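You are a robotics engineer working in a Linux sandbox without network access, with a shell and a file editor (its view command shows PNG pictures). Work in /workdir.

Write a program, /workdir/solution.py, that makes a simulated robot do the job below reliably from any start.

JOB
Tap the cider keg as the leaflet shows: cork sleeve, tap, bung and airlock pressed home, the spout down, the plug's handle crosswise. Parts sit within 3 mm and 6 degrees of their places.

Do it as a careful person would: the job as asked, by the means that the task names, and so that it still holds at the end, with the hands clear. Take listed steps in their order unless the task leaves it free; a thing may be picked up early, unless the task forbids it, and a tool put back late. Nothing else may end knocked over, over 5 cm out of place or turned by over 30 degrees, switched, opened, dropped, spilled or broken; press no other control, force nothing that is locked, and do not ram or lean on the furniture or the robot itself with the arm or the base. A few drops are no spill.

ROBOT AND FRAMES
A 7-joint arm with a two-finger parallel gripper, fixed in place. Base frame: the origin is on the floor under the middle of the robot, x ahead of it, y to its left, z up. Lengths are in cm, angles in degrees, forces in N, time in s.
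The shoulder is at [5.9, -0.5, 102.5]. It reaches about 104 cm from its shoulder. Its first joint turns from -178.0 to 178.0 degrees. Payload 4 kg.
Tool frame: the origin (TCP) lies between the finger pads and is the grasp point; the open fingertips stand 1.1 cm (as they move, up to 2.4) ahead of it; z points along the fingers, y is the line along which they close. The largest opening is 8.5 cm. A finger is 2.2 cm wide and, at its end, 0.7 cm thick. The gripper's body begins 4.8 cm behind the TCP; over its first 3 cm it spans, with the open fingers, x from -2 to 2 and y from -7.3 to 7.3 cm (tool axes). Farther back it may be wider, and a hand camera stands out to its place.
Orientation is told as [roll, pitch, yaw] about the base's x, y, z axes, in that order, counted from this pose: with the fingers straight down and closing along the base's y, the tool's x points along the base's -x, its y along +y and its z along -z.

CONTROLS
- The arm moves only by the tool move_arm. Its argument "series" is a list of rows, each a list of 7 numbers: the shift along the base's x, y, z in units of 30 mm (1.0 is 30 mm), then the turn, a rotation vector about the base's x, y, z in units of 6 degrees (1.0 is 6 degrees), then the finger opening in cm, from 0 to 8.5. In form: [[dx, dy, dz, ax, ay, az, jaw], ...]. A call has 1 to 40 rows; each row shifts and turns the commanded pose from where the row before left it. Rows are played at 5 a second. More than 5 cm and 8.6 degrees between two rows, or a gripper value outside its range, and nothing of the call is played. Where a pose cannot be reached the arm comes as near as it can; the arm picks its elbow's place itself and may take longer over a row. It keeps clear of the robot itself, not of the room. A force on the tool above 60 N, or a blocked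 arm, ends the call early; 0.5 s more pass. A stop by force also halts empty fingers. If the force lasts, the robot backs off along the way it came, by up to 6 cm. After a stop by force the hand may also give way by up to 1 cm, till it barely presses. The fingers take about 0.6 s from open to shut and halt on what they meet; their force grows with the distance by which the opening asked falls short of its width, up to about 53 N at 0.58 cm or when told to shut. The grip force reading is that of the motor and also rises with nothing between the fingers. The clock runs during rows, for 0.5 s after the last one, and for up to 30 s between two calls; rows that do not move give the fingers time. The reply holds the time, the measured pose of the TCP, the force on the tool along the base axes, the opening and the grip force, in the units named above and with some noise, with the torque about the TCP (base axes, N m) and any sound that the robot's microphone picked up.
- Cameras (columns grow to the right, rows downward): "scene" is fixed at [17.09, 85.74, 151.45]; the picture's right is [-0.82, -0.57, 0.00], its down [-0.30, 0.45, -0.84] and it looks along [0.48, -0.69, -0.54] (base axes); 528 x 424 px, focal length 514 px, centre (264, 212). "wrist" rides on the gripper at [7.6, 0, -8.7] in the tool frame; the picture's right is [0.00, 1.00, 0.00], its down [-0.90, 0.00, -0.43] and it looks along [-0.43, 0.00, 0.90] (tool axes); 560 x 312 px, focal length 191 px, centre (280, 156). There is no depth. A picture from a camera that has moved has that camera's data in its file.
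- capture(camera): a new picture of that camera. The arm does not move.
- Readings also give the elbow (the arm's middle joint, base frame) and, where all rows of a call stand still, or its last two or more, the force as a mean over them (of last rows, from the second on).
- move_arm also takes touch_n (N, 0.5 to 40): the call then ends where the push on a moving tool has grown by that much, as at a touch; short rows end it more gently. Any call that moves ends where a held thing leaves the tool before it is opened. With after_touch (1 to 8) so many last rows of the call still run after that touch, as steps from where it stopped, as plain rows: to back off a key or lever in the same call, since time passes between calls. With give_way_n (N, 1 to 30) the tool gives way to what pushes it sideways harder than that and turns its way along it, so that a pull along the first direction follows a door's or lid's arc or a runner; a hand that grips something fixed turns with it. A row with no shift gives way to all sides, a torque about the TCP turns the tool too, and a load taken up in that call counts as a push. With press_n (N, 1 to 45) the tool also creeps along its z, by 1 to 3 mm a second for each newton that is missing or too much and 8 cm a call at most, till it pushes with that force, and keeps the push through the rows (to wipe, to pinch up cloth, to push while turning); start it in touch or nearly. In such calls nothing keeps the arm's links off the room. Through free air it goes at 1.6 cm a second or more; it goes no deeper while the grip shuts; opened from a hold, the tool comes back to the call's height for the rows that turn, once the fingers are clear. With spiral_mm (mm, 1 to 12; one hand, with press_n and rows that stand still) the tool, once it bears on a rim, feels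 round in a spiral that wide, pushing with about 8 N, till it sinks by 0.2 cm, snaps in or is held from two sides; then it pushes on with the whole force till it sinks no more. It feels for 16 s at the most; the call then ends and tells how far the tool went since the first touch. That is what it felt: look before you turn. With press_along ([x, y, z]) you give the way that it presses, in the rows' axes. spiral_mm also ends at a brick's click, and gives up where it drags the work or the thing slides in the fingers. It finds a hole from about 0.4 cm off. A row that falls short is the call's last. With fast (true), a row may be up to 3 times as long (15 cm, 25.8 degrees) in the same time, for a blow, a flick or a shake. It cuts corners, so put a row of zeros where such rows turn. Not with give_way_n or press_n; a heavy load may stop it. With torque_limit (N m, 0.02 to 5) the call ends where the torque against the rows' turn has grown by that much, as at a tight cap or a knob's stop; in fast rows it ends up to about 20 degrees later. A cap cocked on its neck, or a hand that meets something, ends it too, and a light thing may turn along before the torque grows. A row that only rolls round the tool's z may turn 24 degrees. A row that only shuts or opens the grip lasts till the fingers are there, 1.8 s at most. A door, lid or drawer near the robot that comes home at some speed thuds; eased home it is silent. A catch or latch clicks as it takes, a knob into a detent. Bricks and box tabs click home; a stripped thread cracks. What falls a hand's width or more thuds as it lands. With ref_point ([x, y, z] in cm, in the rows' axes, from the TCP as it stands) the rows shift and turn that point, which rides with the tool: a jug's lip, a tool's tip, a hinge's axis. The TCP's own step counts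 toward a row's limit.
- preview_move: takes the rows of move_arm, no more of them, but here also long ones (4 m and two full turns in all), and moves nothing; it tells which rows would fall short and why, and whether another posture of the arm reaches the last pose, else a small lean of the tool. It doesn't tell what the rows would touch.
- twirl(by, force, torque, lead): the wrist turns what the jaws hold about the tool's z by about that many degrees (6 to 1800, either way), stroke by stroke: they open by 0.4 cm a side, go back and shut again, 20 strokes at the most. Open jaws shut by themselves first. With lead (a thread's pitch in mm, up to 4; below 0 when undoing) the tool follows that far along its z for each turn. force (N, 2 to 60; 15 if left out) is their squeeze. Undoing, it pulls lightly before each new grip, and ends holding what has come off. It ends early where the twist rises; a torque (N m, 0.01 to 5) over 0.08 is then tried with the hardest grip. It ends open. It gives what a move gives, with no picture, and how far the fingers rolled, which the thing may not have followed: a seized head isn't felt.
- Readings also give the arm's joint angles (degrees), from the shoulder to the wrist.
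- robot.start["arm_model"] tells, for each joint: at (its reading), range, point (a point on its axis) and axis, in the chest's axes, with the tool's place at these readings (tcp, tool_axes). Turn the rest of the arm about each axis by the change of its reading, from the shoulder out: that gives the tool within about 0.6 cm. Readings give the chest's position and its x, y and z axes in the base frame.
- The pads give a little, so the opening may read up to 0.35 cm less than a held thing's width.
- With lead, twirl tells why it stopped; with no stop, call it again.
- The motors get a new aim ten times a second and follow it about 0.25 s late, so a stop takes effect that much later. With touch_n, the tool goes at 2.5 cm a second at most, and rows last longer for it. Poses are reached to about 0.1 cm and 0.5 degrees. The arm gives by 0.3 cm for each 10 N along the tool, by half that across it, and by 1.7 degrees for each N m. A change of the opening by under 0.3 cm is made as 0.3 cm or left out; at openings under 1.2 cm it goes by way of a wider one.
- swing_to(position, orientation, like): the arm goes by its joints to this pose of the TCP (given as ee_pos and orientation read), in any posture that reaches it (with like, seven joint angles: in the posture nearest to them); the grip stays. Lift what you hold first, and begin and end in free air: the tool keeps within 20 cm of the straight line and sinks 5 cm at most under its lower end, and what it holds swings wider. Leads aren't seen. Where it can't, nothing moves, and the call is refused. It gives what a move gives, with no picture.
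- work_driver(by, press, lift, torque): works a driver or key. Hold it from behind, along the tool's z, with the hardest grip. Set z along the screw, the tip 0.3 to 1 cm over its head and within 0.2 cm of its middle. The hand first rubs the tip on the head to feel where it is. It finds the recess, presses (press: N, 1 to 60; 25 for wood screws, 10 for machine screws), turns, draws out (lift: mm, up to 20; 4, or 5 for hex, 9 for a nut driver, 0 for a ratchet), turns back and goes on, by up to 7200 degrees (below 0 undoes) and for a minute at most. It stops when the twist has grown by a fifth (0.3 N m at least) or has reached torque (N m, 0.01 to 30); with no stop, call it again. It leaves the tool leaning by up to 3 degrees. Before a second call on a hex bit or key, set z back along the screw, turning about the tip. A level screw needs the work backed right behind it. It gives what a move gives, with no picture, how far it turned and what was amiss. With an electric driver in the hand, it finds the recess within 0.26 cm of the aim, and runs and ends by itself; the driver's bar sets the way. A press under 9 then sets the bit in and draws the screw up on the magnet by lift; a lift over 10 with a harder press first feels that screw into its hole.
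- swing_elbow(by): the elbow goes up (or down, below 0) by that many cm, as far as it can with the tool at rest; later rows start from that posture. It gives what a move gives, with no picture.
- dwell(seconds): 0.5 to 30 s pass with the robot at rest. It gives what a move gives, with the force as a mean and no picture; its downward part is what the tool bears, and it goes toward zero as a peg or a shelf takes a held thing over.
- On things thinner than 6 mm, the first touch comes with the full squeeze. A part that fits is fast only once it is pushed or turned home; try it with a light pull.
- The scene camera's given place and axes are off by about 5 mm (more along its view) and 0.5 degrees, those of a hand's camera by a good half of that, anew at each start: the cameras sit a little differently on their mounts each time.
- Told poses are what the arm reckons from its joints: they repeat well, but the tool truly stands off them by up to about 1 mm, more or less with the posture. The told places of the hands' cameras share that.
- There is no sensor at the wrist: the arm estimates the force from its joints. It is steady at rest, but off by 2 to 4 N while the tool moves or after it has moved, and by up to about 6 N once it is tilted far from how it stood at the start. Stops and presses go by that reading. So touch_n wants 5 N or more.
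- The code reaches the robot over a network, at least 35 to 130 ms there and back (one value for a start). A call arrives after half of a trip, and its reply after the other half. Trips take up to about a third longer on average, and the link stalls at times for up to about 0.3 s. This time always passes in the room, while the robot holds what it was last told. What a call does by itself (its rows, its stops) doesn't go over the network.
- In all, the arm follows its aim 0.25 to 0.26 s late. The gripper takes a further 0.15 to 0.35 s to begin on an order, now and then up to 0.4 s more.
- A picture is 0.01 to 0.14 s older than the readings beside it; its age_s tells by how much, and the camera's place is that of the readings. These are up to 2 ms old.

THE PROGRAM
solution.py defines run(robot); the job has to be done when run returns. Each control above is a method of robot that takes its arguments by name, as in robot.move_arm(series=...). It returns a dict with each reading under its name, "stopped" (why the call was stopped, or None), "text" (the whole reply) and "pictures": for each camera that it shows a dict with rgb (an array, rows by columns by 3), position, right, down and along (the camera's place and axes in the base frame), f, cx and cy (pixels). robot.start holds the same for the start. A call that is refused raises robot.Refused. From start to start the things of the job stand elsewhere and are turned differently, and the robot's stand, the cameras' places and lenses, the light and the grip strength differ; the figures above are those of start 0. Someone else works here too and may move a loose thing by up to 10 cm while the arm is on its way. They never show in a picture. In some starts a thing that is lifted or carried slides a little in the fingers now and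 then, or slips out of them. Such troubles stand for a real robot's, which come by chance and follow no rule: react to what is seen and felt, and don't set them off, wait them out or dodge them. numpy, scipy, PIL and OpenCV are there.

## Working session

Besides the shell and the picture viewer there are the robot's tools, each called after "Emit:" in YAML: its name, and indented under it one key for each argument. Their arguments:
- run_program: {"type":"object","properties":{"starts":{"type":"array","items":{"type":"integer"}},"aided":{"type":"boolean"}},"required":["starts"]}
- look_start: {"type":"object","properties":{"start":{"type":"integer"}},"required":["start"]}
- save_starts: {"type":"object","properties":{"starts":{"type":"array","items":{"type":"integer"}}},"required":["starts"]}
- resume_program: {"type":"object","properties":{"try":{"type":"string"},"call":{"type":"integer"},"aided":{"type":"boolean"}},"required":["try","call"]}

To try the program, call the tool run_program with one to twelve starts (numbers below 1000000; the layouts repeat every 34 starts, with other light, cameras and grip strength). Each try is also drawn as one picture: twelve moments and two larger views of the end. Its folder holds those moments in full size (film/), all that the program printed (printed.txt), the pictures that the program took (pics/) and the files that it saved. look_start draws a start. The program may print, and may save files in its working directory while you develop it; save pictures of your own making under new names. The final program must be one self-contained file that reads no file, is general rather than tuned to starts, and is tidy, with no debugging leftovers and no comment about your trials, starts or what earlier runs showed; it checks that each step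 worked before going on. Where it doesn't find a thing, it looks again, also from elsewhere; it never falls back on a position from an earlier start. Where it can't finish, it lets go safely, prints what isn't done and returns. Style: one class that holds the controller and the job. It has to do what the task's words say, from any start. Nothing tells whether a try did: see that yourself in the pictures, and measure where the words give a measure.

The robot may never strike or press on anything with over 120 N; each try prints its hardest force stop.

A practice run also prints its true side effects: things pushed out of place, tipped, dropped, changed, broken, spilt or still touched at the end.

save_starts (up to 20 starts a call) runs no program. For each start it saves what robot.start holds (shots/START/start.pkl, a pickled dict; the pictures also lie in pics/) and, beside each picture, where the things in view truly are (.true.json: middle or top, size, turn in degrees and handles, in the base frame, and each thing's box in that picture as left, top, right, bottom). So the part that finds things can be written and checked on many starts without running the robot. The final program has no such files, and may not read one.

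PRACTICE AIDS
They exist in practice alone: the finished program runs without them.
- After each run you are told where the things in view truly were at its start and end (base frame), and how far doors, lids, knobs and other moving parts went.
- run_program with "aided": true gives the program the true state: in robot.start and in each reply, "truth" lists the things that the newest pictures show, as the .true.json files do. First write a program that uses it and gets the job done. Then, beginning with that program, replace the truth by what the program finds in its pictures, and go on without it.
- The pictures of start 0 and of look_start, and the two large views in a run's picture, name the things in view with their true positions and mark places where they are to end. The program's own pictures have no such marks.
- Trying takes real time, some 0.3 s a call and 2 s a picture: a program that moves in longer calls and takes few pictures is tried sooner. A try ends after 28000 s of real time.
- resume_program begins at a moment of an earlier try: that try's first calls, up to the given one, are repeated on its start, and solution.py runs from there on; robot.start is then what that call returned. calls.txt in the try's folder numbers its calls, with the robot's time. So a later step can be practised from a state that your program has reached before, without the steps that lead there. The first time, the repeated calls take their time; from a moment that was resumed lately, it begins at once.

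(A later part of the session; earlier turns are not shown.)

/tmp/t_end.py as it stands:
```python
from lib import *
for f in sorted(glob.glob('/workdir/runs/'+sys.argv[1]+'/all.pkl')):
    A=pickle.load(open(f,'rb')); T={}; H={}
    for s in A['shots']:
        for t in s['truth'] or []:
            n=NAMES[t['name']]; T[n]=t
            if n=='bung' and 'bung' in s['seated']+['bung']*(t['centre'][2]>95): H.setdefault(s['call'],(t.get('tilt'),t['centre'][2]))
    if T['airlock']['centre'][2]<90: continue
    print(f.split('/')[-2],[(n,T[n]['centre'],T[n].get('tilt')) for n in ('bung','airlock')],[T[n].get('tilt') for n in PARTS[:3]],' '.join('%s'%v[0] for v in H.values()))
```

Emit:
run_program:
  starts: [137,143,155,144,159,164,152,154,160,140,150,166]
  aided: true

```text
start 137: the program ran to its end; ended at 964 s after 506 calls; force stops 0; side effects: none; picture: runs/040_start137/film.png
truly, at the start (base frame, cm): tap plug middle [41.5, 23.9, 75.0], turned 2.0 degrees; cork sleeve middle [35.3, 45.4, 76.4], turned -96.0 degrees; wooden tap middle [35.1, 35.4, 78.1], turned -96.0 degrees; wooden bung middle [51.3, 44.9, 75.7], turned 152.0 degrees; white airlock middle [33.9, 54.1, 75.6], turned 172.0 degrees
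truly, at the end (base frame, cm): tap plug middle [33.0, 13.0, 85.5], turned -90.0 degrees; cork sleeve middle [38.9, 13.0, 84.0], turned -90.0 degrees; wooden tap middle [33.9, 13.0, 83.5], turned -90.0 degrees; wooden bung middle [49.4, 13.0, 95.9], turned 0.0 degrees; white airlock middle [49.4, 12.9, 99.3], turned -156.0 degrees
The keg is tapped.

start 143: the program ran to its end; ended at 1625 s after 899 calls; force stops 0; side effects: keg lock on the floor; picture: runs/040_start143/film.png
truly, at the start (base frame, cm): tap plug middle [44.1, 26.5, 75.5], turned 88.0 degrees; cork sleeve middle [35.9, 46.9, 76.4], turned -96.0 degrees; wooden tap middle [35.6, 36.8, 78.1], turned -96.0 degrees; wooden bung middle [50.0, 35.6, 75.7], turned 14.0 degrees; white airlock middle [28.8, 48.4, 75.8], turned -165.0 degrees
truly, at the end (base frame, cm): tap plug middle [32.9, 13.0, 85.5], turned 90.0 degrees; cork sleeve middle [38.9, 13.0, 84.0], turned -90.0 degrees; wooden tap middle [33.9, 13.0, 83.5], turned -90.0 degrees; wooden bung middle [49.4, 13.0, 95.9], turned 90.0 degrees
Not done: airlock: the airlock is not to be seen.

start 155: the program ran to its end; ended at 924 s after 428 calls; force stops 0; side effects: none; picture: runs/040_start155/film.png
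truly, at the start (base frame, cm): tap plug middle [28.5, 40.6, 76.5], turned -71.0 degrees; cork sleeve middle [45.2, 47.2, 76.4], turned -81.0 degrees; wooden tap middle [47.5, 37.4, 78.1], turned -81.0 degrees; wooden bung middle [62.6, 48.1, 75.7], turned -35.0 degrees; white airlock middle [58.7, 39.5, 75.6], turned -174.0 degrees
truly, at the end (base frame, cm): tap plug middle [33.0, 13.0, 85.5], turned -91.0 degrees; cork sleeve middle [38.9, 13.0, 84.0], turned -90.0 degrees; wooden tap middle [33.9, 13.0, 83.5], turned -90.0 degrees; wooden bung middle [49.4, 13.0, 95.9], turned 90.0 degrees; white airlock middle [49.4, 13.0, 99.3], turned -108.0 degrees
The keg is tapped.

start 144: the program ran to its end; ended at 666 s after 333 calls; force stops 0; side effects: none; picture: runs/040_start144/film.png
truly, at the start (base frame, cm): tap plug middle [26.8, 36.4, 76.5], turned 94.0 degrees; cork sleeve middle [36.5, 38.2, 76.4], turned -88.0 degrees; wooden tap middle [37.6, 28.2, 78.1], turned -88.0 degrees; wooden bung middle [35.6, 43.9, 75.7], turned 140.0 degrees; white airlock middle [53.1, 32.1, 75.6], turned 30.0 degrees
truly, at the end (base frame, cm): tap plug middle [32.9, 8.0, 85.5], turned -90.0 degrees; cork sleeve middle [38.9, 8.0, 84.0], turned -90.0 degrees; wooden tap middle [33.9, 8.0, 83.5], turned -90.0 degrees; wooden bung middle [49.4, 8.0, 95.9], turned 180.0 degrees; white airlock middle [49.4, 8.0, 99.3], turned -91.0 degrees
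The keg is tapped.

start 159: the program ran to its end; ended at 706 s after 365 calls; force stops 0; side effects: none; picture: runs/040_start159/film.png
truly, at the start (base frame, cm): tap plug middle [59.0, 24.9, 76.5], turned -26.0 degrees; cork sleeve middle [34.2, 34.8, 76.4], turned -82.0 degrees; wooden tap middle [36.3, 25.0, 78.1], turned -82.0 degrees; wooden bung middle [28.9, 15.0, 75.8], turned -26.0 degrees; white airlock middle [55.7, 34.5, 75.6], turned -12.0 degrees; fittings board middle [37.3, 29.2, 75.7], turned -82.0 degrees
truly, at the end (base frame, cm): tap plug middle [32.9, 8.0, 85.4], turned 90.0 degrees; cork sleeve middle [38.9, 8.0, 84.0], turned -90.0 degrees; wooden tap middle [33.9, 8.0, 83.5], turned -90.0 degrees; wooden bung middle [49.4, 8.0, 95.9], turned 90.0 degrees; white airlock middle [49.5, 8.0, 99.3], turned -93.0 degrees; fittings board middle [37.3, 29.2, 75.7], turned -82.0 degrees
The keg is tapped.

start 164: the program ran to its end; ended at 635 s after 335 calls; force stops 0; side effects: none; picture: runs/040_start164/film.png
truly, at the start (base frame, cm): tap plug middle [81.4, 8.2, 76.5], turned -80.0 degrees; cork sleeve middle [70.3, 5.4, 76.4], turned -139.0 degrees; wooden tap middle [63.2, -1.7, 78.1], turned -139.0 degrees; wooden bung middle [58.1, -10.0, 75.8], turned -2.0 degrees; white airlock middle [64.3, 14.3, 75.6], turned 111.0 degrees
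truly, at the end (base frame, cm): tap plug middle [39.5, -7.0, 85.5], turned -135.0 degrees; cork sleeve middle [43.7, -11.2, 84.0], turned -135.0 degrees; wooden tap middle [40.2, -7.7, 83.5], turned -135.0 degrees; wooden bung middle [51.2, -18.7, 95.9], turned 45.0 degrees; white airlock middle [51.2, -18.6, 99.3], turned -174.0 degrees
The keg is tapped.

start 152: the program ran to its end; ended at 768 s after 394 calls; force stops 0; side effects: none; picture: runs/040_start152/film.png
truly, at the start (base frame, cm): tap plug middle [46.0, 69.2, 76.5], turned 58.0 degrees; cork sleeve middle [43.3, 58.0, 76.4], turned -85.0 degrees; wooden tap middle [45.0, 48.1, 78.1], turned -85.0 degrees; wooden bung middle [32.5, 55.7, 75.7], turned 141.0 degrees; white airlock middle [63.6, 51.5, 75.6], turned 94.0 degrees
truly, at the end (base frame, cm): tap plug middle [38.0, 28.0, 85.5], turned -91.0 degrees; cork sleeve middle [43.9, 28.0, 84.0], turned -90.0 degrees; wooden tap middle [38.9, 28.0, 83.5], turned -90.0 degrees; wooden bung middle [54.4, 28.0, 95.9], turned 90.0 degrees; white airlock middle [54.4, 28.0, 99.3], turned -150.0 degrees
The keg is tapped.

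start 154: the program ran to its end; ended at 839 s after 449 calls; force stops 0; side effects: none; picture: runs/040_start154/film.png
truly, at the start (base frame, cm): tap plug middle [52.2, -7.6, 76.5], turned -80.0 degrees; cork sleeve middle [54.9, 19.8, 76.4], turned -89.0 degrees; wooden tap middle [55.8, 9.8, 78.1], turned -89.0 degrees; wooden bung middle [68.9, 26.4, 75.7], turned 80.0 degrees; white airlock middle [67.5, 5.0, 75.6], turned 165.0 degrees
truly, at the end (base frame, cm): tap plug middle [53.0, -12.0, 85.5], turned 90.0 degrees; cork sleeve middle [58.9, -12.0, 84.0], turned -90.0 degrees; wooden tap middle [53.9, -12.0, 83.5], turned -90.0 degrees; wooden bung middle [69.4, -12.0, 95.9], turned 90.0 degrees; white airlock middle [69.4, -12.0, 99.3], turned -129.0 degrees
The keg is tapped.

start 160: the program ran to its end; ended at 695 s after 361 calls; force stops 0; side effects: none; picture: runs/040_start160/film.png
truly, at the start (base frame, cm): tap plug middle [47.4, -5.1, 76.5], turned 25.0 degrees; cork sleeve middle [51.7, 24.0, 76.4], turned -90.0 degrees; wooden tap middle [52.5, 14.0, 78.1], turned -90.0 degrees; wooden bung middle [41.5, 24.8, 75.7], turned 123.0 degrees; white airlock middle [51.2, 31.8, 75.6], turned 153.0 degrees; fittings board middle [54.0, 18.0, 75.7], turned -90.0 degrees
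truly, at the end (base frame, cm): tap plug middle [48.0, -7.0, 85.5], turned -91.0 degrees; cork sleeve middle [53.9, -7.0, 84.0], turned -90.0 degrees; wooden tap middle [48.9, -7.0, 83.5], turned -90.0 degrees; wooden bung middle [64.4, -7.0, 95.9], turned 90.0 degrees; white airlock middle [64.4, -7.1, 99.3], turned -129.0 degrees; fittings board middle [54.0, 18.0, 75.7], turned -90.0 degrees
The keg is tapped.

start 140: the program ran to its end; ended at 944 s after 478 calls; force stops 0; side effects: none; picture: runs/040_start140/film.png
truly, at the start (base frame, cm): tap plug middle [40.4, 29.1, 76.5], turned 51.0 degrees; cork sleeve middle [52.9, 51.7, 76.4], turned -67.0 degrees; wooden tap middle [57.4, 42.7, 78.1], turned -67.0 degrees; wooden bung middle [46.6, 42.6, 75.7], turned -126.0 degrees; white airlock middle [46.6, 47.3, 75.6], turned -104.0 degrees
truly, at the end (base frame, cm): tap plug middle [43.0, 18.0, 85.5], turned -90.0 degrees; cork sleeve middle [48.9, 18.0, 84.0], turned -90.0 degrees; wooden tap middle [43.9, 18.0, 83.5], turned -90.0 degrees; wooden bung middle [59.4, 18.0, 95.9], turned -90.0 degrees; white airlock middle [59.4, 18.0, 99.3], turned -109.0 degrees
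The keg is tapped.

start 150: the program ran to its end; ended at 624 s after 338 calls; force stops 0; side effects: none; picture: runs/040_start150/film.png
truly, at the start (base frame, cm): tap plug middle [48.6, 13.5, 76.5], turned 16.0 degrees; cork sleeve middle [39.5, 33.0, 76.4], turned -50.0 degrees; wooden tap middle [46.5, 25.8, 78.1], turned -50.0 degrees; wooden bung middle [58.3, 24.3, 75.7], turned 71.0 degrees; white airlock middle [35.4, 40.5, 75.6], turned -179.0 degrees; fittings board middle [45.1, 29.8, 75.7], turned -50.0 degrees
truly, at the end (base frame, cm): tap plug middle [60.1, 7.8, 85.4], turned -45.0 degrees; cork sleeve middle [64.2, 11.9, 84.0], turned -45.0 degrees; wooden tap middle [60.8, 8.4, 83.5], turned -45.0 degrees; wooden bung middle [71.7, 19.4, 95.9], turned 135.0 degrees; white airlock middle [71.7, 19.4, 99.3], turned -91.0 degrees; fittings board middle [45.1, 29.8, 75.7], turned -50.0 degrees
The keg is tapped.

start 166: the program ran to its end; ended at 610 s after 327 calls; force stops 0; side effects: none; picture: runs/040_start166/film.png
truly, at the start (base frame, cm): tap plug middle [30.6, 57.6, 76.5], turned 66.0 degrees; cork sleeve middle [35.3, 47.9, 76.4], turned -97.0 degrees; wooden tap middle [34.8, 37.9, 78.1], turned -97.0 degrees; wooden bung middle [54.0, 36.5, 75.7], turned 13.0 degrees; white airlock middle [52.4, 49.2, 75.6], turned 60.0 degrees
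truly, at the end (base frame, cm): tap plug middle [33.0, 18.0, 85.5], turned -90.0 degrees; cork sleeve middle [38.9, 18.0, 84.0], turned -90.0 degrees; wooden tap middle [33.9, 18.0, 83.5], turned -90.0 degrees; wooden bung middle [49.4, 18.0, 95.9], turned 90.0 degrees; white airlock middle [49.4, 18.0, 99.3], turned 109.0 degrees
The keg is tapped.
```

```bash
cd /tmp; OMP_NUM_THREADS=1 python brief.py '040_*' -s | cut -c1-200 | head -80; grep -n -B25 -A6 "RAISE the airlock has slipped" /workdir/runs/040_start143/log.txt | cut -c1-200 | head -90
```

```text
===== 040_start137
fit sleeve @26 t37 | w3.2 o4.6 c2.2 z [ 0.24 -0.14 -0.96]  
   sits sleeve True off [0.12 0.1  0.14] ang [-0.48  1.02 -0.  ] sup 0.79
fit tap @70 t144 | w2.6 o4.0 c2.3 z [ 0.  0. -1.]  
   sits tap True off [-0.14  0.07  0.1 ] ang [ 0.2  -0.3  -0.47] sup 0.65
fit plug @111 t239 | w4.0 o4.7 c6.1 z [ 0.12 -0.42 -0.9 ] rests 52 [ 0.24  0.95 -0.17] 
   > lay_down @127 t274 | w4.0 o5.3 c0.4 z [-0.1  -0.41 -0.91] rests 52 [0. 0. 1.] 
   > lay_down @155 t326 | w4.0 o5.3 c0.0 z [ 0.  0. -1.]  
   sits plug True off [0.11 0.12 0.03] ang [ 1.41  0.4  -0.45] sup 0.83
fit bung @215 t427 | w4.0 o5.4 c2.6 z [ 0.05 -0.04 -1.  ]  
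   sits bung False off [-0.12  0.05 -0.01] ang [-5.94  0.95 -0.  ] sup 0.84
   sits bung False off [-0.11 -0.02 -0.05] ang [ 8.06  0.2  -0.  ] sup 0.90
   sits bung False off [-0.15 -0.13 -0.07] ang [10.51  0.19 -0.  ] sup 0.87 | w4.0 o5.4 c2.6 z [-0.    0.18 -0.98]  
   > draw_out @321 t626
   sits bung False off [-0.01  0.02  1.26] ang [-1.2   1.48 -0.  ] sup 0.83
   sits bung True off [-0.07  0.01 -0.02] ang [-0.01  0.9  -0.  ] sup 0.83
fit airlock @387 t739 | w3.3 o4.7 c0.4 z [-0.1   0.04 -0.99]  
   refusal: it found no way there; nothing moved
   refusal: it found no way there; nothing moved
   sits airlock True off [ 0.01  0.07 -0.1 ] ang [-2.1  -0.39  0.  ] sup 0.92
   > straighten airlock @441 t848
   sits airlock True off [-0.01 -0.05 -0.05] ang [ 0.93 -0.29  0.  ] sup 0.93
   sits airlock True off [-0.01 -0.06 -0.04] ang [ 0.93 -0.32  0.  ] sup 0.92
   sits tap True off [-0.04  0.03  0.17] ang [0.16 0.11 0.06] sup 0.60
   sits plug True off [0.11 0.11 0.03] ang [ 1.2   0.05 -0.28] sup 0.78
end ['> withdraw @496 t942']

===== 040_start140
fit sleeve @27 t43 | w3.2 o4.6 c2.2 z [ 0.24  0.11 -0.96]  
   sits sleeve True off [0.02 0.01 0.02] ang [-0.13  0.09 -0.  ] sup 0.84
fit tap @64 t135 | w2.6 o4.0 c0.4 z [ 0.24  0.1  -0.97]  
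   sits tap True off [0.05 0.01 0.09] ang [ 0.18 -0.18 -0.16] sup 0.68
fit plug @104 t216 | w4.0 o5.3 c0.0 z [ 0.21 -0.17 -0.96]  
     #116 w0.00 f [ 1.7  1.  -2.2] stopped in row 6: the held thing left the tool; th
   RAISE the plug has slipped out of the fingers
   > find plug @116 t241 | w5.1 o5.8 c7.4 z [-0.03 -0.55 -0.83] rests 52 [ 0.88  0.44 -0.18] 
   > lay_down @139 t286
     #142 w0.00 f [ 1.3  1.5 -1.7] the held thing left the tool; the commanded pose i
   RAISE the plug has slipped out of the fingers
   > find plug @142 t293
     #143 w8.51 f [ 1.21  1.6  -1.69]  thud | w4.0 o5.3 c1.2 z [ 0.32 -0.31 -0.89] rests 52 [0. 0. 1.] 
   > lay_down @168 t342 | w4.0 o5.3 c0.0 z [ 0.  0. -1.]  
   sits plug True off [-0.01  0.06  0.02] ang [ 2.1   0.06 -0.63] sup 0.76
fit bung @237 t471 | w4.0 o5.4 c2.6 z [-0.   -0.01 -1.  ]  
   < pick False cpu 0.2
   > find bung @243 t488 | w4.0 o5.4 c2.6 z [ 0.04 -0.01 -1.  ]  
     #267 w0.49 f [-0.4  2.3 -1.1] the held thing left the tool; the commanded pose i
   RAISE the bung has slipped out of the fingers
   > find bung @267 t533 | w4.0 o5.4 c3.1 z [ 0.18 -0.47 -0.86]  
   sits bung False off [ 0.04 -0.04  1.11] ang [-4.92 -0.53  0.  ] sup 0.83
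   sits bung True off [-0.03 -0.03 -0.05] ang [-0.15  0.6   0.  ] sup 0.85
fit airlock @351 t691 | w3.3 o4.7 c0.4 z [ 0.2  -0.15 -0.97]  
   < pick False cpu 0.1
   > find airlock @357 t709 | w3.3 o4.7 c0.4 z [ 0.48  0.01 -0.88]  
   sits airlock True off [ 0.03  0.09 -0.07] ang [-3.03 -0.18 -0.  ] sup 0.89
   > straighten airlock @413 t819
   sits airlock True off [ 0.02 -0.01 -0.01] ang [-0.05 -0.25  0.  ] sup 0.95
   sits airlock True off [ 0.01 -0.03 -0.02] ang [ 0.02 -0.32 -0.  ] sup 0.96
   sits tap True off [0.   0.04 0.07] ang [ 0.47  0.18 -0.01] sup 0.63
   sits plug True off [0.01 0.08 0.02] ang [ 1.81 -0.09 -0.54] sup 0.81
end ['> withdraw @466 t923']

===== 040_start143
fit sleeve @26 t36 | w3.2 o4.6 c2.2 z [ 0.24 -0.13 -0.96]  
   sits sleeve True off [-0.03 -0.02  0.  ] ang [-0.68 -0.36  0.  ] sup 0.86
fit tap @64 t126 | w2.6 o4.0 c2.3 z [ 0.01 -0.   -1.  ]  
   sits tap True off [0.01 0.02 0.15] ang [ 0.07  0.14 -0.46] sup 0.69
fit plug @108 t223 | w1.1 o2.5 c2.2 z [-0.02 -0.45 -0.89] rests 52 [0.49 0.75 0.45] 
   < pick False cpu 0.4
   > find plug @124 t262 | w1.1 o2.5 c2.8 z [-0.01 -0.67 -0.74] rests 52 [-0.83 -0.33  0.46] 
   > lay_down @147 t307 | w1.1 o2.5 c2.9 z [ 0.5   0.2  -0.84] rests 52 [0. 0. 1.] 
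   > lay_down @180 t368 | w4.0 o5.3 c0.0 z [ 0.  0. -1.]  
     #215 w1.37 f [ 0.5 -1.6 -0.3] the held thing left the tool; the commanded pose i thud
   RAISE the plug has slipped out of the fingers
   > find plug @215 t444 | w4.0 o4.7 c4.7 z [ 0.78 -0.44 -0.45] rests 52 [0. 0. 1.] 
   RAISE there is no clear way for the arm
   > start_afresh @238 t482 | w4.0 o5.3 c0.3 z [ 0.68 -0.43 -0.6 ] rests 52 [0. 0. 1.] 
   > lay_down @293 t659
     #298 w0.00 f [ 1.4 -0.4 -1.2] the held thing left the tool; the commanded pose i thud
527-      #571 [ 49.38  12.95 102.31] w0.00 f [ 0.2 -2.  -1.5]   
528-    #572 [ 49.37  12.95 102.28] w8.51 f [ 0.19 -1.98 -1.41]   
529-    #576 picture wrist no 82
530-    #580 picture wrist no 83
531-    sits bung True off [ 0.01 -0.02 -0.05] ang [ 0.25 -0.65 -0.  ] sup 0.84 err [-0.1  -0.01 -0.05]
532-  < drive_home True cpu 1.4
533-> fit airlock @580 t1187
534-  > put_in airlock @580 t1187
535-    > fetch airlock @580 t1187
536-      plan airlock w3.3 o4.7 c0.4 z [ 0.3  -0.07 -0.95] rests 0 [] cpu 11
537-      > pick airlock @580 t1187
538-        #587 picture wrist no 84
539-        #588 [24.82 48.86 83.21] w4.72 f [ 0.39 -0.92  0.64]   
540-        #589 [25.98 48.51 79.37] w4.72 f [ 0.  -0.5  0.5]   
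541-        #590 [26.53 48.36 77.49] w4.72 f [-0.3  0.2 -0.1]   
542-        #591 [26.51 48.35 77.49] w3.40 f [-0.43  0.08  0.03]   
543-        #592 [26.51 48.35 77.49] w3.40 f [-0.45  0.05  0.07]   
544-        > lift @592 t1216
545-          #593 [24.74 48.79 83.17] w3.40 f [ 0.4 -0.8 -1.1]   
546-        #594 picture wrist no 85
547-        in hand airlock shift [0.05 0.01 0.03] turn [-0. -0.  0.] None err [-0.22 -0.07 -0.01]
548-      < pick True cpu 0.3
549-    > enter airlock @594 t1219
550-      > bring @594 t1219
551-        #595 [32.36 41.83 84.17] w0.00 f [ 0.8 -0.3 -1.1] the held thing left the tool; the commanded pose i thud 
552:        RAISE the airlock has slipped out of the fingers
553:      RAISE the airlock has slipped out of the fingers
554:    RAISE the airlock has slipped out of the fingers
555-  > put_in airlock @595 t1221
556-    > fetch airlock @595 t1221
557-      > find airlock @595 t1221
558-        #596 [32.17 41.98 84.19] w8.48 f [-0.14  0.15 -0.7 ]   
559-        #600 picture wrist no 86
560-        #601 picture scene no 87
```

View /workdir/runs/040_start143/film.png

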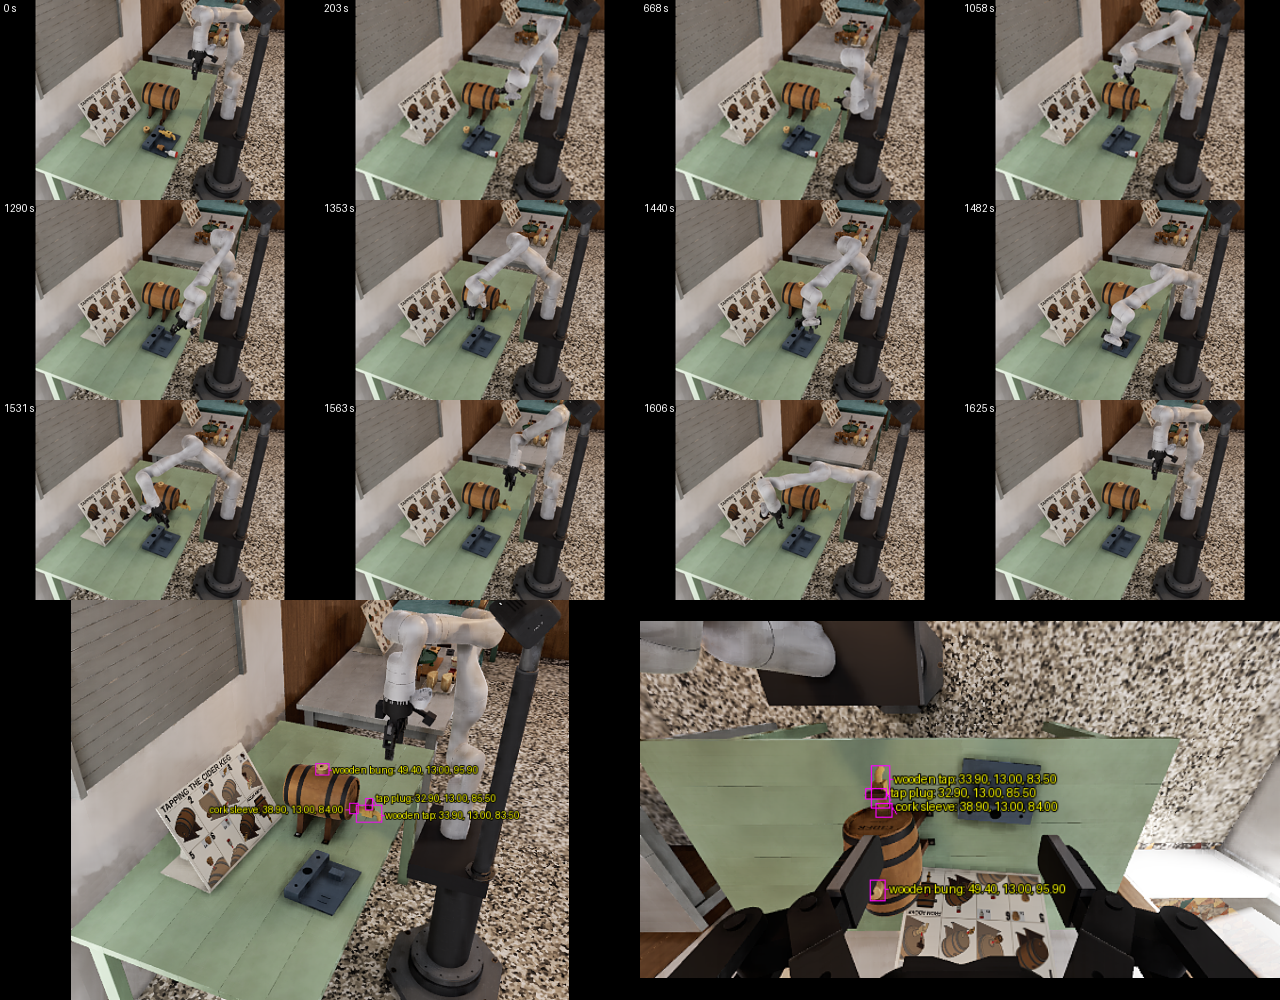

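```bash
cd /tmp; OMP_NUM_THREADS=1 python brief.py '040_*' -s | cut -c1-170 | tail -n +80 | grep -v "sits .* True" | head -150
```

```text
     #298 w0.00 f [ 1.4 -0.4 -1.2] the held thing left the tool; the commanded pose i thud
   RAISE the plug has slipped out of the fingers
   > start_afresh @298 t675 | w4.0 o5.3 c0.4 z [-0.45 -0.21 -0.87] rests 52 [0. 0. 1.] 
   < pick False cpu 0.1
   > find plug @334 t742 | w4.0 o5.3 c1.2 z [-0.37 -0.23 -0.9 ] rests 52 [0. 0. 1.] 
   > lay_down @355 t776 | w4.0 o5.3 c0.0 z [-0.  0. -1.]  
fit bung @418 t895 | w4.0 o5.4 c2.6 z [-0.01  0.   -1.  ]  
   sits bung False off [-0.13  0.05  0.61] ang [-2.25 -7.29 -0.  ] sup 0.87
   sits bung False off [ 0.02  0.05 -0.06] ang [-5.21  0.55  0.  ] sup 0.86
   sits bung False off [-0.04  0.03 -0.05] ang [-4.76  0.33  0.  ] sup 0.81 | w4.0 o5.4 c2.6 z [-0.01 -0.08 -1.  ]  
   > draw_out @521 t1089
   sits bung False off [0.19 0.06 1.17] ang [-4.3   5.62 -0.  ] sup 0.89
fit airlock @580 t1187 | w3.3 o4.7 c0.4 z [ 0.3  -0.07 -0.95]  
     #595 w0.00 f [ 0.8 -0.3 -1.1] the held thing left the tool; the commanded pose i thud
   RAISE the airlock has slipped out of the fingers
   > find airlock @595 t1221
   RAISE the airlock is not to be seen
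   > start_afresh @647 t1290
   > find airlock @670 t1322
   RAISE the airlock is not to be seen
   > start_afresh @729 t1396
   > find airlock @753 t1430
   RAISE the airlock is not to be seen
   > start_afresh @803 t1488
   > find airlock @826 t1520
   RAISE the airlock is not to be seen
end ['> withdraw @894 t1614']

===== 040_start144
fit sleeve @26 t38 | w3.2 o4.6 c2.2 z [ 0.27 -0.11 -0.96]  
fit tap @76 t160 | w2.6 o4.0 c2.3 z [ 0.01  0.   -1.  ]  
fit plug @121 t267 | w4.0 o5.3 c0.0 z [-0.01  0.01 -1.  ]  
fit bung @169 t362 | w4.0 o5.4 c2.6 z [-0.01  0.01 -1.  ]  
   sits bung False off [-0.11 -0.13  1.27] ang [ 0.89 -0.71 -0.  ] sup 0.85
fit airlock @241 t490 | w3.3 o4.7 c0.2 z [-0.03 -0.02 -1.  ]  
   refusal: it found no way there; nothing moved
   refusal: it found no way there; nothing moved
end ['> withdraw @324 t647']

===== 040_start150
fit sleeve @24 t31 | w3.2 o4.6 c2.2 z [ 0.16  0.2  -0.97]  
fit tap @72 t134 | w2.6 o4.0 c0.4 z [ 0.2   0.17 -0.97]  
fit plug @108 t208 | w4.0 o5.3 c0.0 z [-0.06  0.23 -0.97]  
fit bung @153 t285 | w4.0 o5.4 c2.7 z [ 0.17 -0.22 -0.96]  
   sits bung False off [ 0.   -0.06  0.7 ] ang [1.62 1.72 0.  ] sup 0.91
fit airlock @218 t400 | w3.3 o4.7 c0.4 z [-0.09 -0.22 -0.97]  
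end ['> withdraw @329 t605']

===== 040_start152
fit sleeve @26 t37 | w3.2 o4.6 c2.2 z [ 0.27  0.   -0.96]  
fit tap @71 t150 | w2.6 o4.0 c0.4 z [ 0.26  0.03 -0.96]  
fit plug @109 t232 | w1.1 o2.5 c2.9 z [ 0.37  0.6  -0.71] rests 52 [-0. -0.  1.] 
   > lay_down @126 t269 | w4.0 o5.3 c0.1 z [-0.08  0.5  -0.86]  
   refusal: it found no way there; nothing moved
fit bung @182 t370 | w4.0 o5.4 c2.6 z [-0.02  0.01 -1.  ]  
   sits bung False off [ 0.01 -0.02  1.22] ang [-0.13 -0.22  0.  ] sup 0.84
fit airlock @265 t520 | w3.3 o4.7 c0.4 z [ 0.29 -0.04 -0.96]  
   refusal: it found no way there; nothing moved
end ['> withdraw @384 t744']

===== 040_start154
fit sleeve @33 t54 | w3.2 o4.6 c2.2 z [ 0.25  0.08 -0.97]  
fit tap @81 t166 | w2.6 o4.0 c0.4 z [ 0.26  0.01 -0.97]  
fit plug @123 t252 | w1.1 o2.5 c2.9 z [ 0.11 -0.49 -0.87] rests 52 [0. 0. 1.] 
   > lay_down @138 t280 | w4.0 o5.3 c0.0 z [-0.02 -0.5  -0.87]  
fit bung @192 t378 | w4.0 o5.4 c2.6 z [-0.    0.02 -1.  ]  
   sits bung False off [ 0.02 -0.04  1.28] ang [-0.15  0.02  0.  ] sup 0.82
   sits bung False off [0.05 0.04 0.4 ] ang [-1.98  1.26  0.  ] sup 0.86
fit airlock @330 t616 | w3.3 o4.7 c2.1 z [-0.09 -0.19 -0.98]  
   > straighten airlock @386 t725
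end ['> withdraw @443 t827']

===== 040_start155
fit sleeve @24 t35 | w3.2 o4.6 c2.2 z [ 0.25 -0.04 -0.97]  
fit tap @63 t132 | w2.6 o4.0 c2.3 z [ 0.    0.01 -1.  ]  
fit plug @113 t243 | w4.0 o5.3 c0.0 z [ 0.01 -0.01 -1.  ]  
     #132 w0.00 f [-0.8  0.8 -0.5] the held thing left the tool; the commanded pose i thud
   RAISE the plug has slipped out of the fingers
   > find plug @132 t284 | w4.0 o5.3 c1.2 z [ 0.45 -0.14 -0.88] rests 52 [0. 0. 1.] 
   > lay_down @153 t319 | w4.0 o5.3 c0.0 z [ 0.18 -0.19 -0.96]  
fit bung @224 t491 | w4.0 o5.4 c2.7 z [ 0.07  0.24 -0.97]  
   sits bung False off [0.02 0.1  1.26] ang [-0.18 -1.05 -0.  ] sup 0.87
fit airlock @298 t636 | w7.4 o8.1 c7.1 z [-0.16  0.05 -0.99] rests 28 [ 0.98 -0.22  0.04] 
   > lay_down @312 t696 | w3.3 o4.7 c0.4 z [ 0.08  0.16 -0.98]  
   refusal: it found no way there; nothing moved
   refusal: it found no way there; nothing moved
end ['> withdraw @417 t901']

===== 040_start159
fit sleeve @29 t43 | w3.2 o4.6 c2.2 z [ 0.25 -0.07 -0.97]  
fit tap @77 t163 | w2.6 o4.0 c2.3 z [ 0.  0. -1.]  
fit plug @117 t248 | w4.0 o5.3 c0.0 z [-0.  0. -1.]  
fit bung @167 t336 | w4.0 o5.4 c0.9 z [-0.03 -0.26 -0.97] rests 31 [-0.81 -0.58  0.  ] 
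   > lay_down @180 t368 | w4.0 o5.4 c2.5 z [ 0.71  0.5  -0.5 ]  
   sits bung False off [-0.06 -0.1   1.17] ang [ 2.29 -1.99 -0.  ] sup 0.86
fit airlock @274 t542 | w3.3 o4.7 c0.4 z [ 0.44 -0.19 -0.88]  
end ['> withdraw @356 t686']

===== 040_start160
fit sleeve @30 t42 | w3.2 o4.6 c2.2 z [ 0.25  0.01 -0.97]  
fit tap @67 t132 | w2.6 o4.0 c0.4 z [ 0.26  0.01 -0.97]  
fit plug @114 t226 | w4.0 o5.3 c0.0 z [ 0.31 -0.63 -0.71] rests 52 [0. 0. 1.] 
   > lay_down @129 t255 | w4.0 o5.3 c0.0 z [-0.13 -0.22 -0.97]  
fit bung @183 t354 | w4.0 o5.4 c2.6 z [-0.   -0.01 -1.  ]  
   < pick False cpu 0.2
   > find bung @195 t383 | w4.0 o5.4 c2.6 z [-0.01  0.   -1.  ]  
   sits bung False off [0.13 0.03 1.13] ang [-0.79  0.18 -0.  ] sup 0.78
fit airlock @277 t522 | w3.3 o4.7 c0.4 z [-0.11 -0.21 -0.97]  
end ['> withdraw @355 t678']

===== 040_start164
fit sleeve @33 t50 | w3.2 o4.6 c2.2 z [ 0.11 -0.24 -0.96]  
fit tap @72 t139 | w2.6 o4.0 c0.4 z [ 0.17 -0.2  -0.97]  
fit plug @113 t227 | w4.0 o5.3 c0.0 z [ 0.24  0.04 -0.97]  
fit bung @164 t317 | w4.0 o5.4 c1.3 z [-0.32 -0.47 -0.82] rests 31 [-0.11 -0.99  0.  ] 
   > lay_down @179 t350 | w4.0 o5.4 c2.1 z [ 0.08  0.7  -0.7 ]  
fit airlock @226 t427 | w3.3 o4.7 c0.4 z [ 0.43  0.18 -0.88]  
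end ['> withdraw @329 t625']

===== 040_start166
fit sleeve @25 t33 | w3.2 o4.6 c2.2 z [ 0.24 -0.02 -0.97]  
fit tap @67 t138 | w2.6 o4.0 c2.3 z [ 0.    0.01 -1.  ]  
fit plug @109 t221 | w4.0 o5.3 c0.0 z [-0.01  0.01 -1.  ]  
fit bung @163 t314 | w4.0 o5.4 c2.6 z [-0.01  0.01 -1.  ]  
   sits bung False off [-0.14 -0.11  1.26] ang [ 0.74 -3.54 -0.  ] sup 0.81
fit airlock @239 t451 | w3.3 o4.7 c0.4 z [-0.35  0.34 -0.87]  
   in hand airlock shift [0.51 0.16 0.43] turn [ 0.12 14.11  0.25] err [ 0.05 -0.38  0.08]
end ['> withdraw @321 t596']
```

```bash
cd /tmp; OMP_NUM_THREADS=1 python t_end.py '040_*' | cut -c1-200
```

```text
040_start137 [('bung', [49.4, 13.0, 95.9], 1), ('airlock', [49.4, 12.9, 99.3], 1)] [90, 90, 0] 4 7 7 8 8 11 11 11 0 2 2 1 1 1 1 1 2 2 1 1 1 1 1 1 1 1
040_start140 [('bung', [59.4, 18.0, 95.9], 0), ('airlock', [59.4, 18.0, 99.3], 0)] [90, 90, 0] 2 5 5 0 0 0 0 0 0 0 0 0 0 3 3 0 0 0 0 0 0 0 0
040_start144 [('bung', [49.4, 8.0, 95.9], 0), ('airlock', [49.4, 8.0, 99.3], 0)] [90, 90, 0] 0 2 2 1 1 1 1 1 0 0 0 0 0 0 0 0
040_start150 [('bung', [71.7, 19.4, 95.9], 0), ('airlock', [71.7, 19.4, 99.3], 0)] [90, 90, 0] 1 3 3 1 1 1 1 1 0 0 0 0 0 0 0 0
040_start152 [('bung', [54.4, 28.0, 95.9], 1), ('airlock', [54.4, 28.0, 99.3], 1)] [90, 90, 1] 1 0 0 0 0 0 0 0 1 1 1 1 1 1 1 1
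040_start154 [('bung', [69.4, -12.0, 95.9], 0), ('airlock', [69.4, -12.0, 99.3], 0)] [90, 90, 1] 0 0 0 3 3 3 3 3 3 3 3 3 0 0 0 0 0 0 0 0
040_start155 [('bung', [49.4, 13.0, 95.9], 0), ('airlock', [49.4, 13.0, 99.3], 0)] [90, 90, 0] 3 1 1 1 1 1 1 1 1 1 1 1 0 0 0 0 0 0 0 0
040_start159 [('bung', [49.4, 8.0, 95.9], 1), ('airlock', [49.5, 8.0, 99.3], 1)] [90, 90, 0] 0 3 3 2 2 2 2 2 1 1 1 1 1 1 1 1
040_start160 [('bung', [64.4, -7.0, 95.9], 1), ('airlock', [64.4, -7.1, 99.3], 1)] [90, 90, 0] 1 2 2 1 1 1 1 1 1 1 1 1 1 1 1 1
040_start164 [('bung', [51.2, -18.7, 95.9], 1), ('airlock', [51.2, -18.6, 99.3], 1)] [90, 90, 0] 0 1 1 1 1 1 1 1 1 1 1 1 1 1
040_start166 [('bung', [49.4, 18.0, 95.9], 1), ('airlock', [49.4, 18.0, 99.3], 1)] [90, 90, 1] 1 4 4 0 0 0 1 1 1 1 1 1 1 1
```

```bash
cd /workdir; ./build.sh; cat src/a_geometry.py
```

```text
"""Taps the cider keg: cork sleeve, tap, plug, bung and airlock, in the leaflet's order.

Lengths are in cm, forces in N and angles in radians unless said otherwise. A pose is a 4 x 4 matrix.
A part's own frame has its origin at the shoulder that seats, with z pointing out of the hole.
"""
from contextlib import suppress
from functools import lru_cache
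from itertools import islice, product
from types import SimpleNamespace as Record

import cv2
import numpy as np
from scipy.spatial import ConvexHull
from scipy.spatial.transform import Rotation

X, Y, Z = np.eye(3)
DEG = np.pi / 180
TABLE = 74.0
FINGERS_DOWN = np.diag([-1.0, 1.0, -1.0])
WIDE_OPEN = 8.5
MAST = np.array([-6.0, 18.0])  # the post beside the arm


# ---------------------------------------------------------------- poses

def norm(v):
    return np.linalg.norm(v, axis=-1)


def unit(v):
    return v / np.maximum(norm(v), 1e-9)[..., None]


def pose(turn=np.eye(3), at=(0, 0, 0)):
    turn, at = np.asarray(turn, float), np.asarray(at, float)
    out = np.zeros(np.broadcast_shapes(turn.shape[:-2], at.shape[:-1]) + (4, 4))
    out[..., :3, :3], out[..., :3, 3], out[..., 3, 3] = turn, at, 1
    return out


def shift(by):
    return pose(at=by)


def spin(axis, angle):
    vectors = np.asarray(angle, float)[..., None] * axis
    turns = Rotation.from_rotvec(vectors.reshape(-1, 3)).as_matrix()
    return pose(turns.reshape(vectors.shape + (3,)))


def facing(z, y):
    """The turn that has this z axis, and its y axis as near to the given one as can be."""
    x = unit(np.cross(y, z))
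    z = np.broadcast_to(unit(np.asarray(z, float)), x.shape)
    return pose(np.stack([x, np.cross(z, x), z], -1))


def twist(step):
    return pose(Rotation.from_rotvec(step[3:]).as_matrix(), step[:3])


def inverse(T):
    return np.linalg.inv(T)


def about(place, motion):
    """A motion that is given in the frame of a place, in the base frame."""
    return place @ motion @ inverse(place)


def apply(T, points):
    return np.asarray(points, float) @ np.swapaxes(T[..., :3, :3], -1, -2) + (
        T[:3, 3] if T.ndim == 2 else T[..., None, :3, 3])


def turn_between(start, goal):
    return Rotation.from_matrix(goal[..., :3, :3] @ np.swapaxes(start[..., :3, :3], -1, -2)).as_rotvec()


def circle(count):
    return np.arange(count) * 2 * np.pi / count


def heading(angle):
    return np.stack([np.cos(angle), np.sin(angle), np.zeros_like(angle)], -1)


def bearing(v):
    return np.arctan2(v[1], v[0])


def slope(azimuth, elevation):
    return np.cos(elevation)[..., None] * heading(azimuth) + np.sin(elevation)[..., None] * Z


def grid(*axes):
    return np.stack(np.meshgrid(*axes, indexing="ij"), -1).reshape(-1, len(axes)).astype(float)


# ---------------------------------------------------------------- shapes

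def box(x, y, z):
    return grid(x, y, z)


def lathe(*profile, sides=24):
    """Corners of a body of revolution about z, from (radius, height) pairs."""
    return np.vstack([radius * heading(circle(sides)) + height * Z for radius, height in profile])


def solid(*corners, colour=None):
    """The convex hull of the corners, with its planes and the two planes that meet in each edge."""
    corners = np.vstack(corners)
    hull = ConvexHull(corners)
    face, side = np.nonzero(hull.neighbors > np.arange(len(hull.neighbors))[:, None])
    left, right = hull.equations[face], hull.equations[hull.neighbors[face, side]]
    bend = (left[:, :3] * right[:, :3]).sum(1)
    real = bend < 0.99999
    ends = np.stack([hull.simplices[face, (side + 1) % 3], hull.simplices[face, (side + 2) % 3]], 1)
    return Record(corners=corners[hull.vertices], faces=corners[hull.simplices], edges=corners[ends[real]],
                  left=left[real], right=right[real], sharp=bend[real] < 0.4,
                  planes=np.unique(hull.equations.round(5), axis=0), colour=colour)


def skin(body, pitch):
    """Points all over a solid's surface, about a pitch apart; corners and edges come first."""
    count = int(np.ptp(body.corners, axis=0).max() / pitch * 2) + 2
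    shares = grid(*[np.linspace(0, 1, count)] * 2)
    shares = np.column_stack([shares, 1 - shares.sum(1)])[shares.sum(1) <= 1]
    along = np.linspace(0, 1, count)[:, None, None]
    points = np.vstack([body.corners, *(along * body.edges[:, 0] + (1 - along) * body.edges[:, 1]),
                        *(shares @ body.faces)])
    return points[np.unique(np.round(points / pitch), axis=0, return_index=True)[1]]


def ring(place, radius, radial=False):
    """A circle marked on a surface: its line segments and the surface's normal at each."""
    out = heading(circle(32)) @ place[:3, :3].T
    points = place[:3, 3] + radius * out
    return np.stack([points, np.roll(points, -1, 0)], 1), out if radial else np.tile(place[:3, 2], (32, 1))


def model(solids, marks=(), bulk=None, spots=(), snaps=True, twists=0, **more):
    """Solids, marks and printed spots are what a camera sees of a thing; the hand keeps clear of its bulk."""
    corners = np.vstack([body.corners for body in solids])
    middle = (corners.min(0) + corners.max(0)) / 2
    bulk = bulk or solids
    pitch = max(0.5, norm(corners - middle).max() / 8)
    return Record(solids=solids, marks=marks, bulk=bulk, painted=[*solids, *spots], corners=corners, middle=middle,
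                  radius=norm(corners - middle).max(), skin=np.vstack([skin(body, pitch) for body in bulk]),
                  snaps=snaps, twists=twists, **more)


def keg_model():
    """The keg on its cradle: origin on the table under the bung hole, x from the tap's head to the back."""
    def girth(x):
        return 8.32 - 1.31 * (x / 11) ** 2

    def staves(xs, sides):
        return apply(axis, lathe(*[(girth(x), x) for x in xs], sides=sides))

    axis = shift(13.5 * Z) @ facing(X, Z)
    cradle = [solid(box((x - 1.05, x + 1.05), (-7.96, 7.96), (0,)), box((x - 1.05, x + 1.05), (-6.27, 6.27), (8,)))
              for x in (-5, 5)]
    feet = [solid(box((x - 1.15, x + 1.15), (-9.95, 9.95), (0, 0.2))) for x in (-5, 5)]
    rim = lathe((6.2, -11), (7.05, -11), (6.2, -10), (7.25, -10), sides=16).reshape(4, 16, 3)
    chime = [solid(apply(axis, rim[:, [k - 1, k]].reshape(-1, 3))) for k in range(16)]
    marks = [ring(axis @ shift(side * x * Z), girth(x) + 0.05, radial=True)
             for x in (4.19, 5.81, 8.98, 10.61) for side in (-1, 1)]
    marks += [ring(TAP_HOLE, 1.17), ring(TAP_HOLE, 1.79), ring(shift(21.72 * Z), 1.47)]
    return model([solid(staves(np.linspace(-11, 11, 11), 48), colour="wood")] + cradle + feet, marks,
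                 [solid(staves((-10.4, -7, -3, 0, 3, 7, 11), 20))] + chime + cradle + feet)


def board_model():
    """The board that the tap and the sleeve lie on: origin on the table, x towards its rail."""
    blocks = [((-8, 8), (-10, 10), (0, 0.8)), ((3.17, 8), (-10, 10), (0, 3.38)),
              ((-4.29, -1.19), (-5.27, -2.73), (0.8, 3.2))]
    holes = [ring(shift((5.57, y, 3.38)), radius) for y, radius in ((-7, 0.63), (0, 1.52), (7, 0.52))]
    return model([solid(box(*block), colour="blue") for block in blocks], holes)


def leaflet_model():
    """The leaflet on its stand: origin on the table under the middle of its lower edge, x to its back."""
    slope = shift(0.2 * Z) @ spin(Y, -62 * DEG)
    sheet = apply(slope, box((0, 30.3), (-21, 21), (-0.3, 0)))
    drawings = [solid(apply(slope, lathe((size, 0), (size, 0.1), sides=8) + (x, y, 0)), colour="walnut")
                for x, y, size in ((20.5, 15.3, 4.3), (6.5, -5, 4.3), (8, -15.3, 3.3))]
    return model([solid(sheet, colour="paper")], bulk=[solid(sheet, box((0, 20), (-21, 21), (0,)))], spots=drawings)


def tap_solids():
    bends = ((0, 5.81, 0), (0, 6.97, 10), (-0.48, 7.5, 50), (-1.2, 7.73, 82), (-2.3, 7.97, 90))
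    discs = [apply(shift((0, y, z)) @ spin(X, angle * DEG), lathe((0.79, 0), sides=16)) for y, z, angle in bends]
    pieces = [lathe((0.53, -2.6), (0.73, -2.3), (0.73, 0)), lathe((1.16, 0), (1.26, 0.3), (1.11, 1.05)),
              lathe((1.14, 1.05), (1.14, 2.2)), box((-1.31, 1.31), (-1.4, 1.4), (2.2, 5.8))]
    return [solid(piece, colour="wood") for piece in pieces + [np.vstack(discs[k:k + 2]) for k in range(4)]]


def plug_solids():
    handle = np.vstack([box((-1.72, 1.72), (-0.54, 0.54), (0.86, 2.34)),
                        box((-1.95, 1.95), (-0.31, 0.31), (0.86, 2.34)),
                        box((-1.72, 1.72), (-0.31, 0.31), (0.63, 2.57))])
    pieces = [lathe((0.38, -2.53), (0.53, -2.23), (0.53, 0)), lathe((0.91, 0), (0.91, 0.37)),
              lathe((0.6, 0.37), (0.6, 0.63)), handle]
    return [solid(piece, colour="walnut") for piece in pieces]


def stopper(nose, head, bore, **more):
    """A stepped stopper with a bore; nose and head are each (radius, length, chamfer)."""
    (r0, l0, c0), (r1, l1, c1) = nose, head
    solids = [solid(lathe((r0 - c0, -l0), (r0, c0 - l0), (r0, 0), sides=32), colour="wood"),
              solid(lathe((r1, 0), (r1, l1 - c1), (r1 - c1, l1), sides=32), colour="wood")]
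    marks = [ring(shift(l1 * Z), bore), ring(shift(-l0 * Z) @ spin(X, np.pi), bore)]
    return model(solids, marks, nose=l0, back=l1, holds=[(None, 2 * r1, 0.0, l1 - c1, 0)], rolls=None, **more)


def airlock_solids():
    white = [lathe((0.38, -1.96), (0.53, -1.56), (0.53, 0)), lathe((0.9, 0), (0.9, 0.42)),
             lathe((0.9, 0.42), (1.64, 1.05), (1.64, 4.42), sides=32)]
    cap = lathe((1.67, 4.42), (1.67, 5.29), (1.52, 5.44), sides=32)
    return [solid(piece, colour="white") for piece in white] + [solid(cap, colour="red")]


# A part goes into its host at "seat", given in the host's frame; "rolls" are its right turns about its own
# axis (None: any). "nose" is the length that goes in and "back" the height of the face that can be pressed.
# It "snaps" if it is heard to go home, and "twists" tells how many small turns either way may help it bite.
# Each of its "holds" is a pair of faces: (the roll of the closing line or None for any, width, from height,
# to height, half breadth). Each of its "rests" is a (tilt, roll), in degrees, at which it can be laid down.
# The better holds and rests come first.
TAP_HOLE = shift((-10.4, 0, 10)) @ facing(-X, Z)
PLUG_HOLE = shift((0, 1.4, 4.0)) @ facing(Y, Z)
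MODELS = {
    "keg": keg_model(),
    "board": board_model(),
    "leaflet": leaflet_model(),
    "sleeve": stopper((1.21, 1.8, 0.12), (1.61, 2.0, 0.1), 0.69, host="keg", seat=TAP_HOLE, rests=[(0, 0), (90, 0)]),
    "tap": model(tap_solids(), [ring(PLUG_HOLE, 0.6)], host="sleeve", seat=shift(2.0 * Z), rolls=(0,),
                 nose=2.6, back=5.8, rests=[(90, 0), (90, 180)],
                 holds=[(0, 2.62, 2.2, 5.8, 0.6), (np.pi / 2, 2.8, 2.2, 5.8, 0.6), (None, 2.45, 0.1, 1.5, 0)]),
    "plug": model(plug_solids(), host="tap", seat=PLUG_HOLE, rolls=(0, np.pi), nose=2.53, back=2.57, snaps=False,
                  rests=[(100, 90), (0, 0), (90, 45)],
                  holds=[(0, 3.95, 0.7, 2.5, 0), (np.pi / 2, 1.08, 0.7, 2.5, 1.0)]),
    "bung": stopper((1.45, 1.6, 0.19), (2.0, 1.8, 0.17), 0.52, host="keg", seat=shift(21.8 * Z), twists=2,
                    rests=[(0, 0), (90, 0)]),
    "airlock": model(airlock_solids(), host="bung", seat=shift(1.8 * Z), rolls=None, nose=1.96, back=5.44,
                     rests=[(90, 0)], holds=[(None, 3.3, 1.05, 5.3, 0)]),
}
FIXTURES = ("keg", "board", "leaflet")
PARTS = ("sleeve", "tap", "plug", "bung", "airlock")


def fingertip(jaw):
    """How far ahead of the TCP the fingertips stand at this opening."""
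    return np.sqrt(5.75 ** 2 - (jaw / 2 - 0.57) ** 2) - 3.33


def finger_solids(jaw):
    tip, half, knuckle = fingertip(jaw), jaw / 2, 6.2 + 0.08 * jaw
    pieces = [
        [box((-1.1, 1.1), (half, half + 0.75), (tip - 3.8, tip))],
        [box((-0.8, 0.8), (half + 0.5, half + 1.25), (tip - 1.9,)),
         box((-1.4, 1.4), (half + 0.2, half + 3.1), (tip - 5.7, tip - 4.6))],
        [box((-1.95, 1.95), (half + 0.1, half + 1.4), (tip - 5.1, tip - 3.9)),
         box((-1.95, 1.95), (0.7, 2), (-8.4, -7.2))],
        [box((-1.4, 1.4), (half + 1.8, half + 3.1), (tip - 5.7, tip - 4.6)),
         box((-1.4, 1.4), (knuckle - 1.5, knuckle), (tip - 10.2 + 0.14 * (WIDE_OPEN - jaw), tip - 8.2)),
         box((-1.4, 1.4), (3,), (-9.2,))],
    ]
    return [solid(np.vstack(piece) * (1, side, 1)) for piece in pieces for side in (-1, 1)]


CAMERA = shift((7.6, 0, -8.7)) @ spin(Y, -25.4 * DEG) @ spin(Z, np.pi / 2)
PALM = solid(box((-2.2, 2.2), (-3.2, 3.2), (-6.1,)), lathe((3.9, -9), (4.0, -14), sides=12))
WRIST = [solid(lathe((4.4, -13), (4.7, -31), sides=12)),
         solid(apply(CAMERA, box((-2.3, 2.3), (-1.7, 1.7), (-2.7, 0.2)))),
         solid(box((3,), (-1.2, 1.2), (-13.5, -11.5)), box((8.5,), (-1.2, 1.2), (-11.5, -10))),
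         solid(box((3, 7.5), (-4.7, 4.7), (-17.5, -13.8))),
         solid(box((-5.7, -3), (-1.5, 1.5), (-13, -8.5)))]
```

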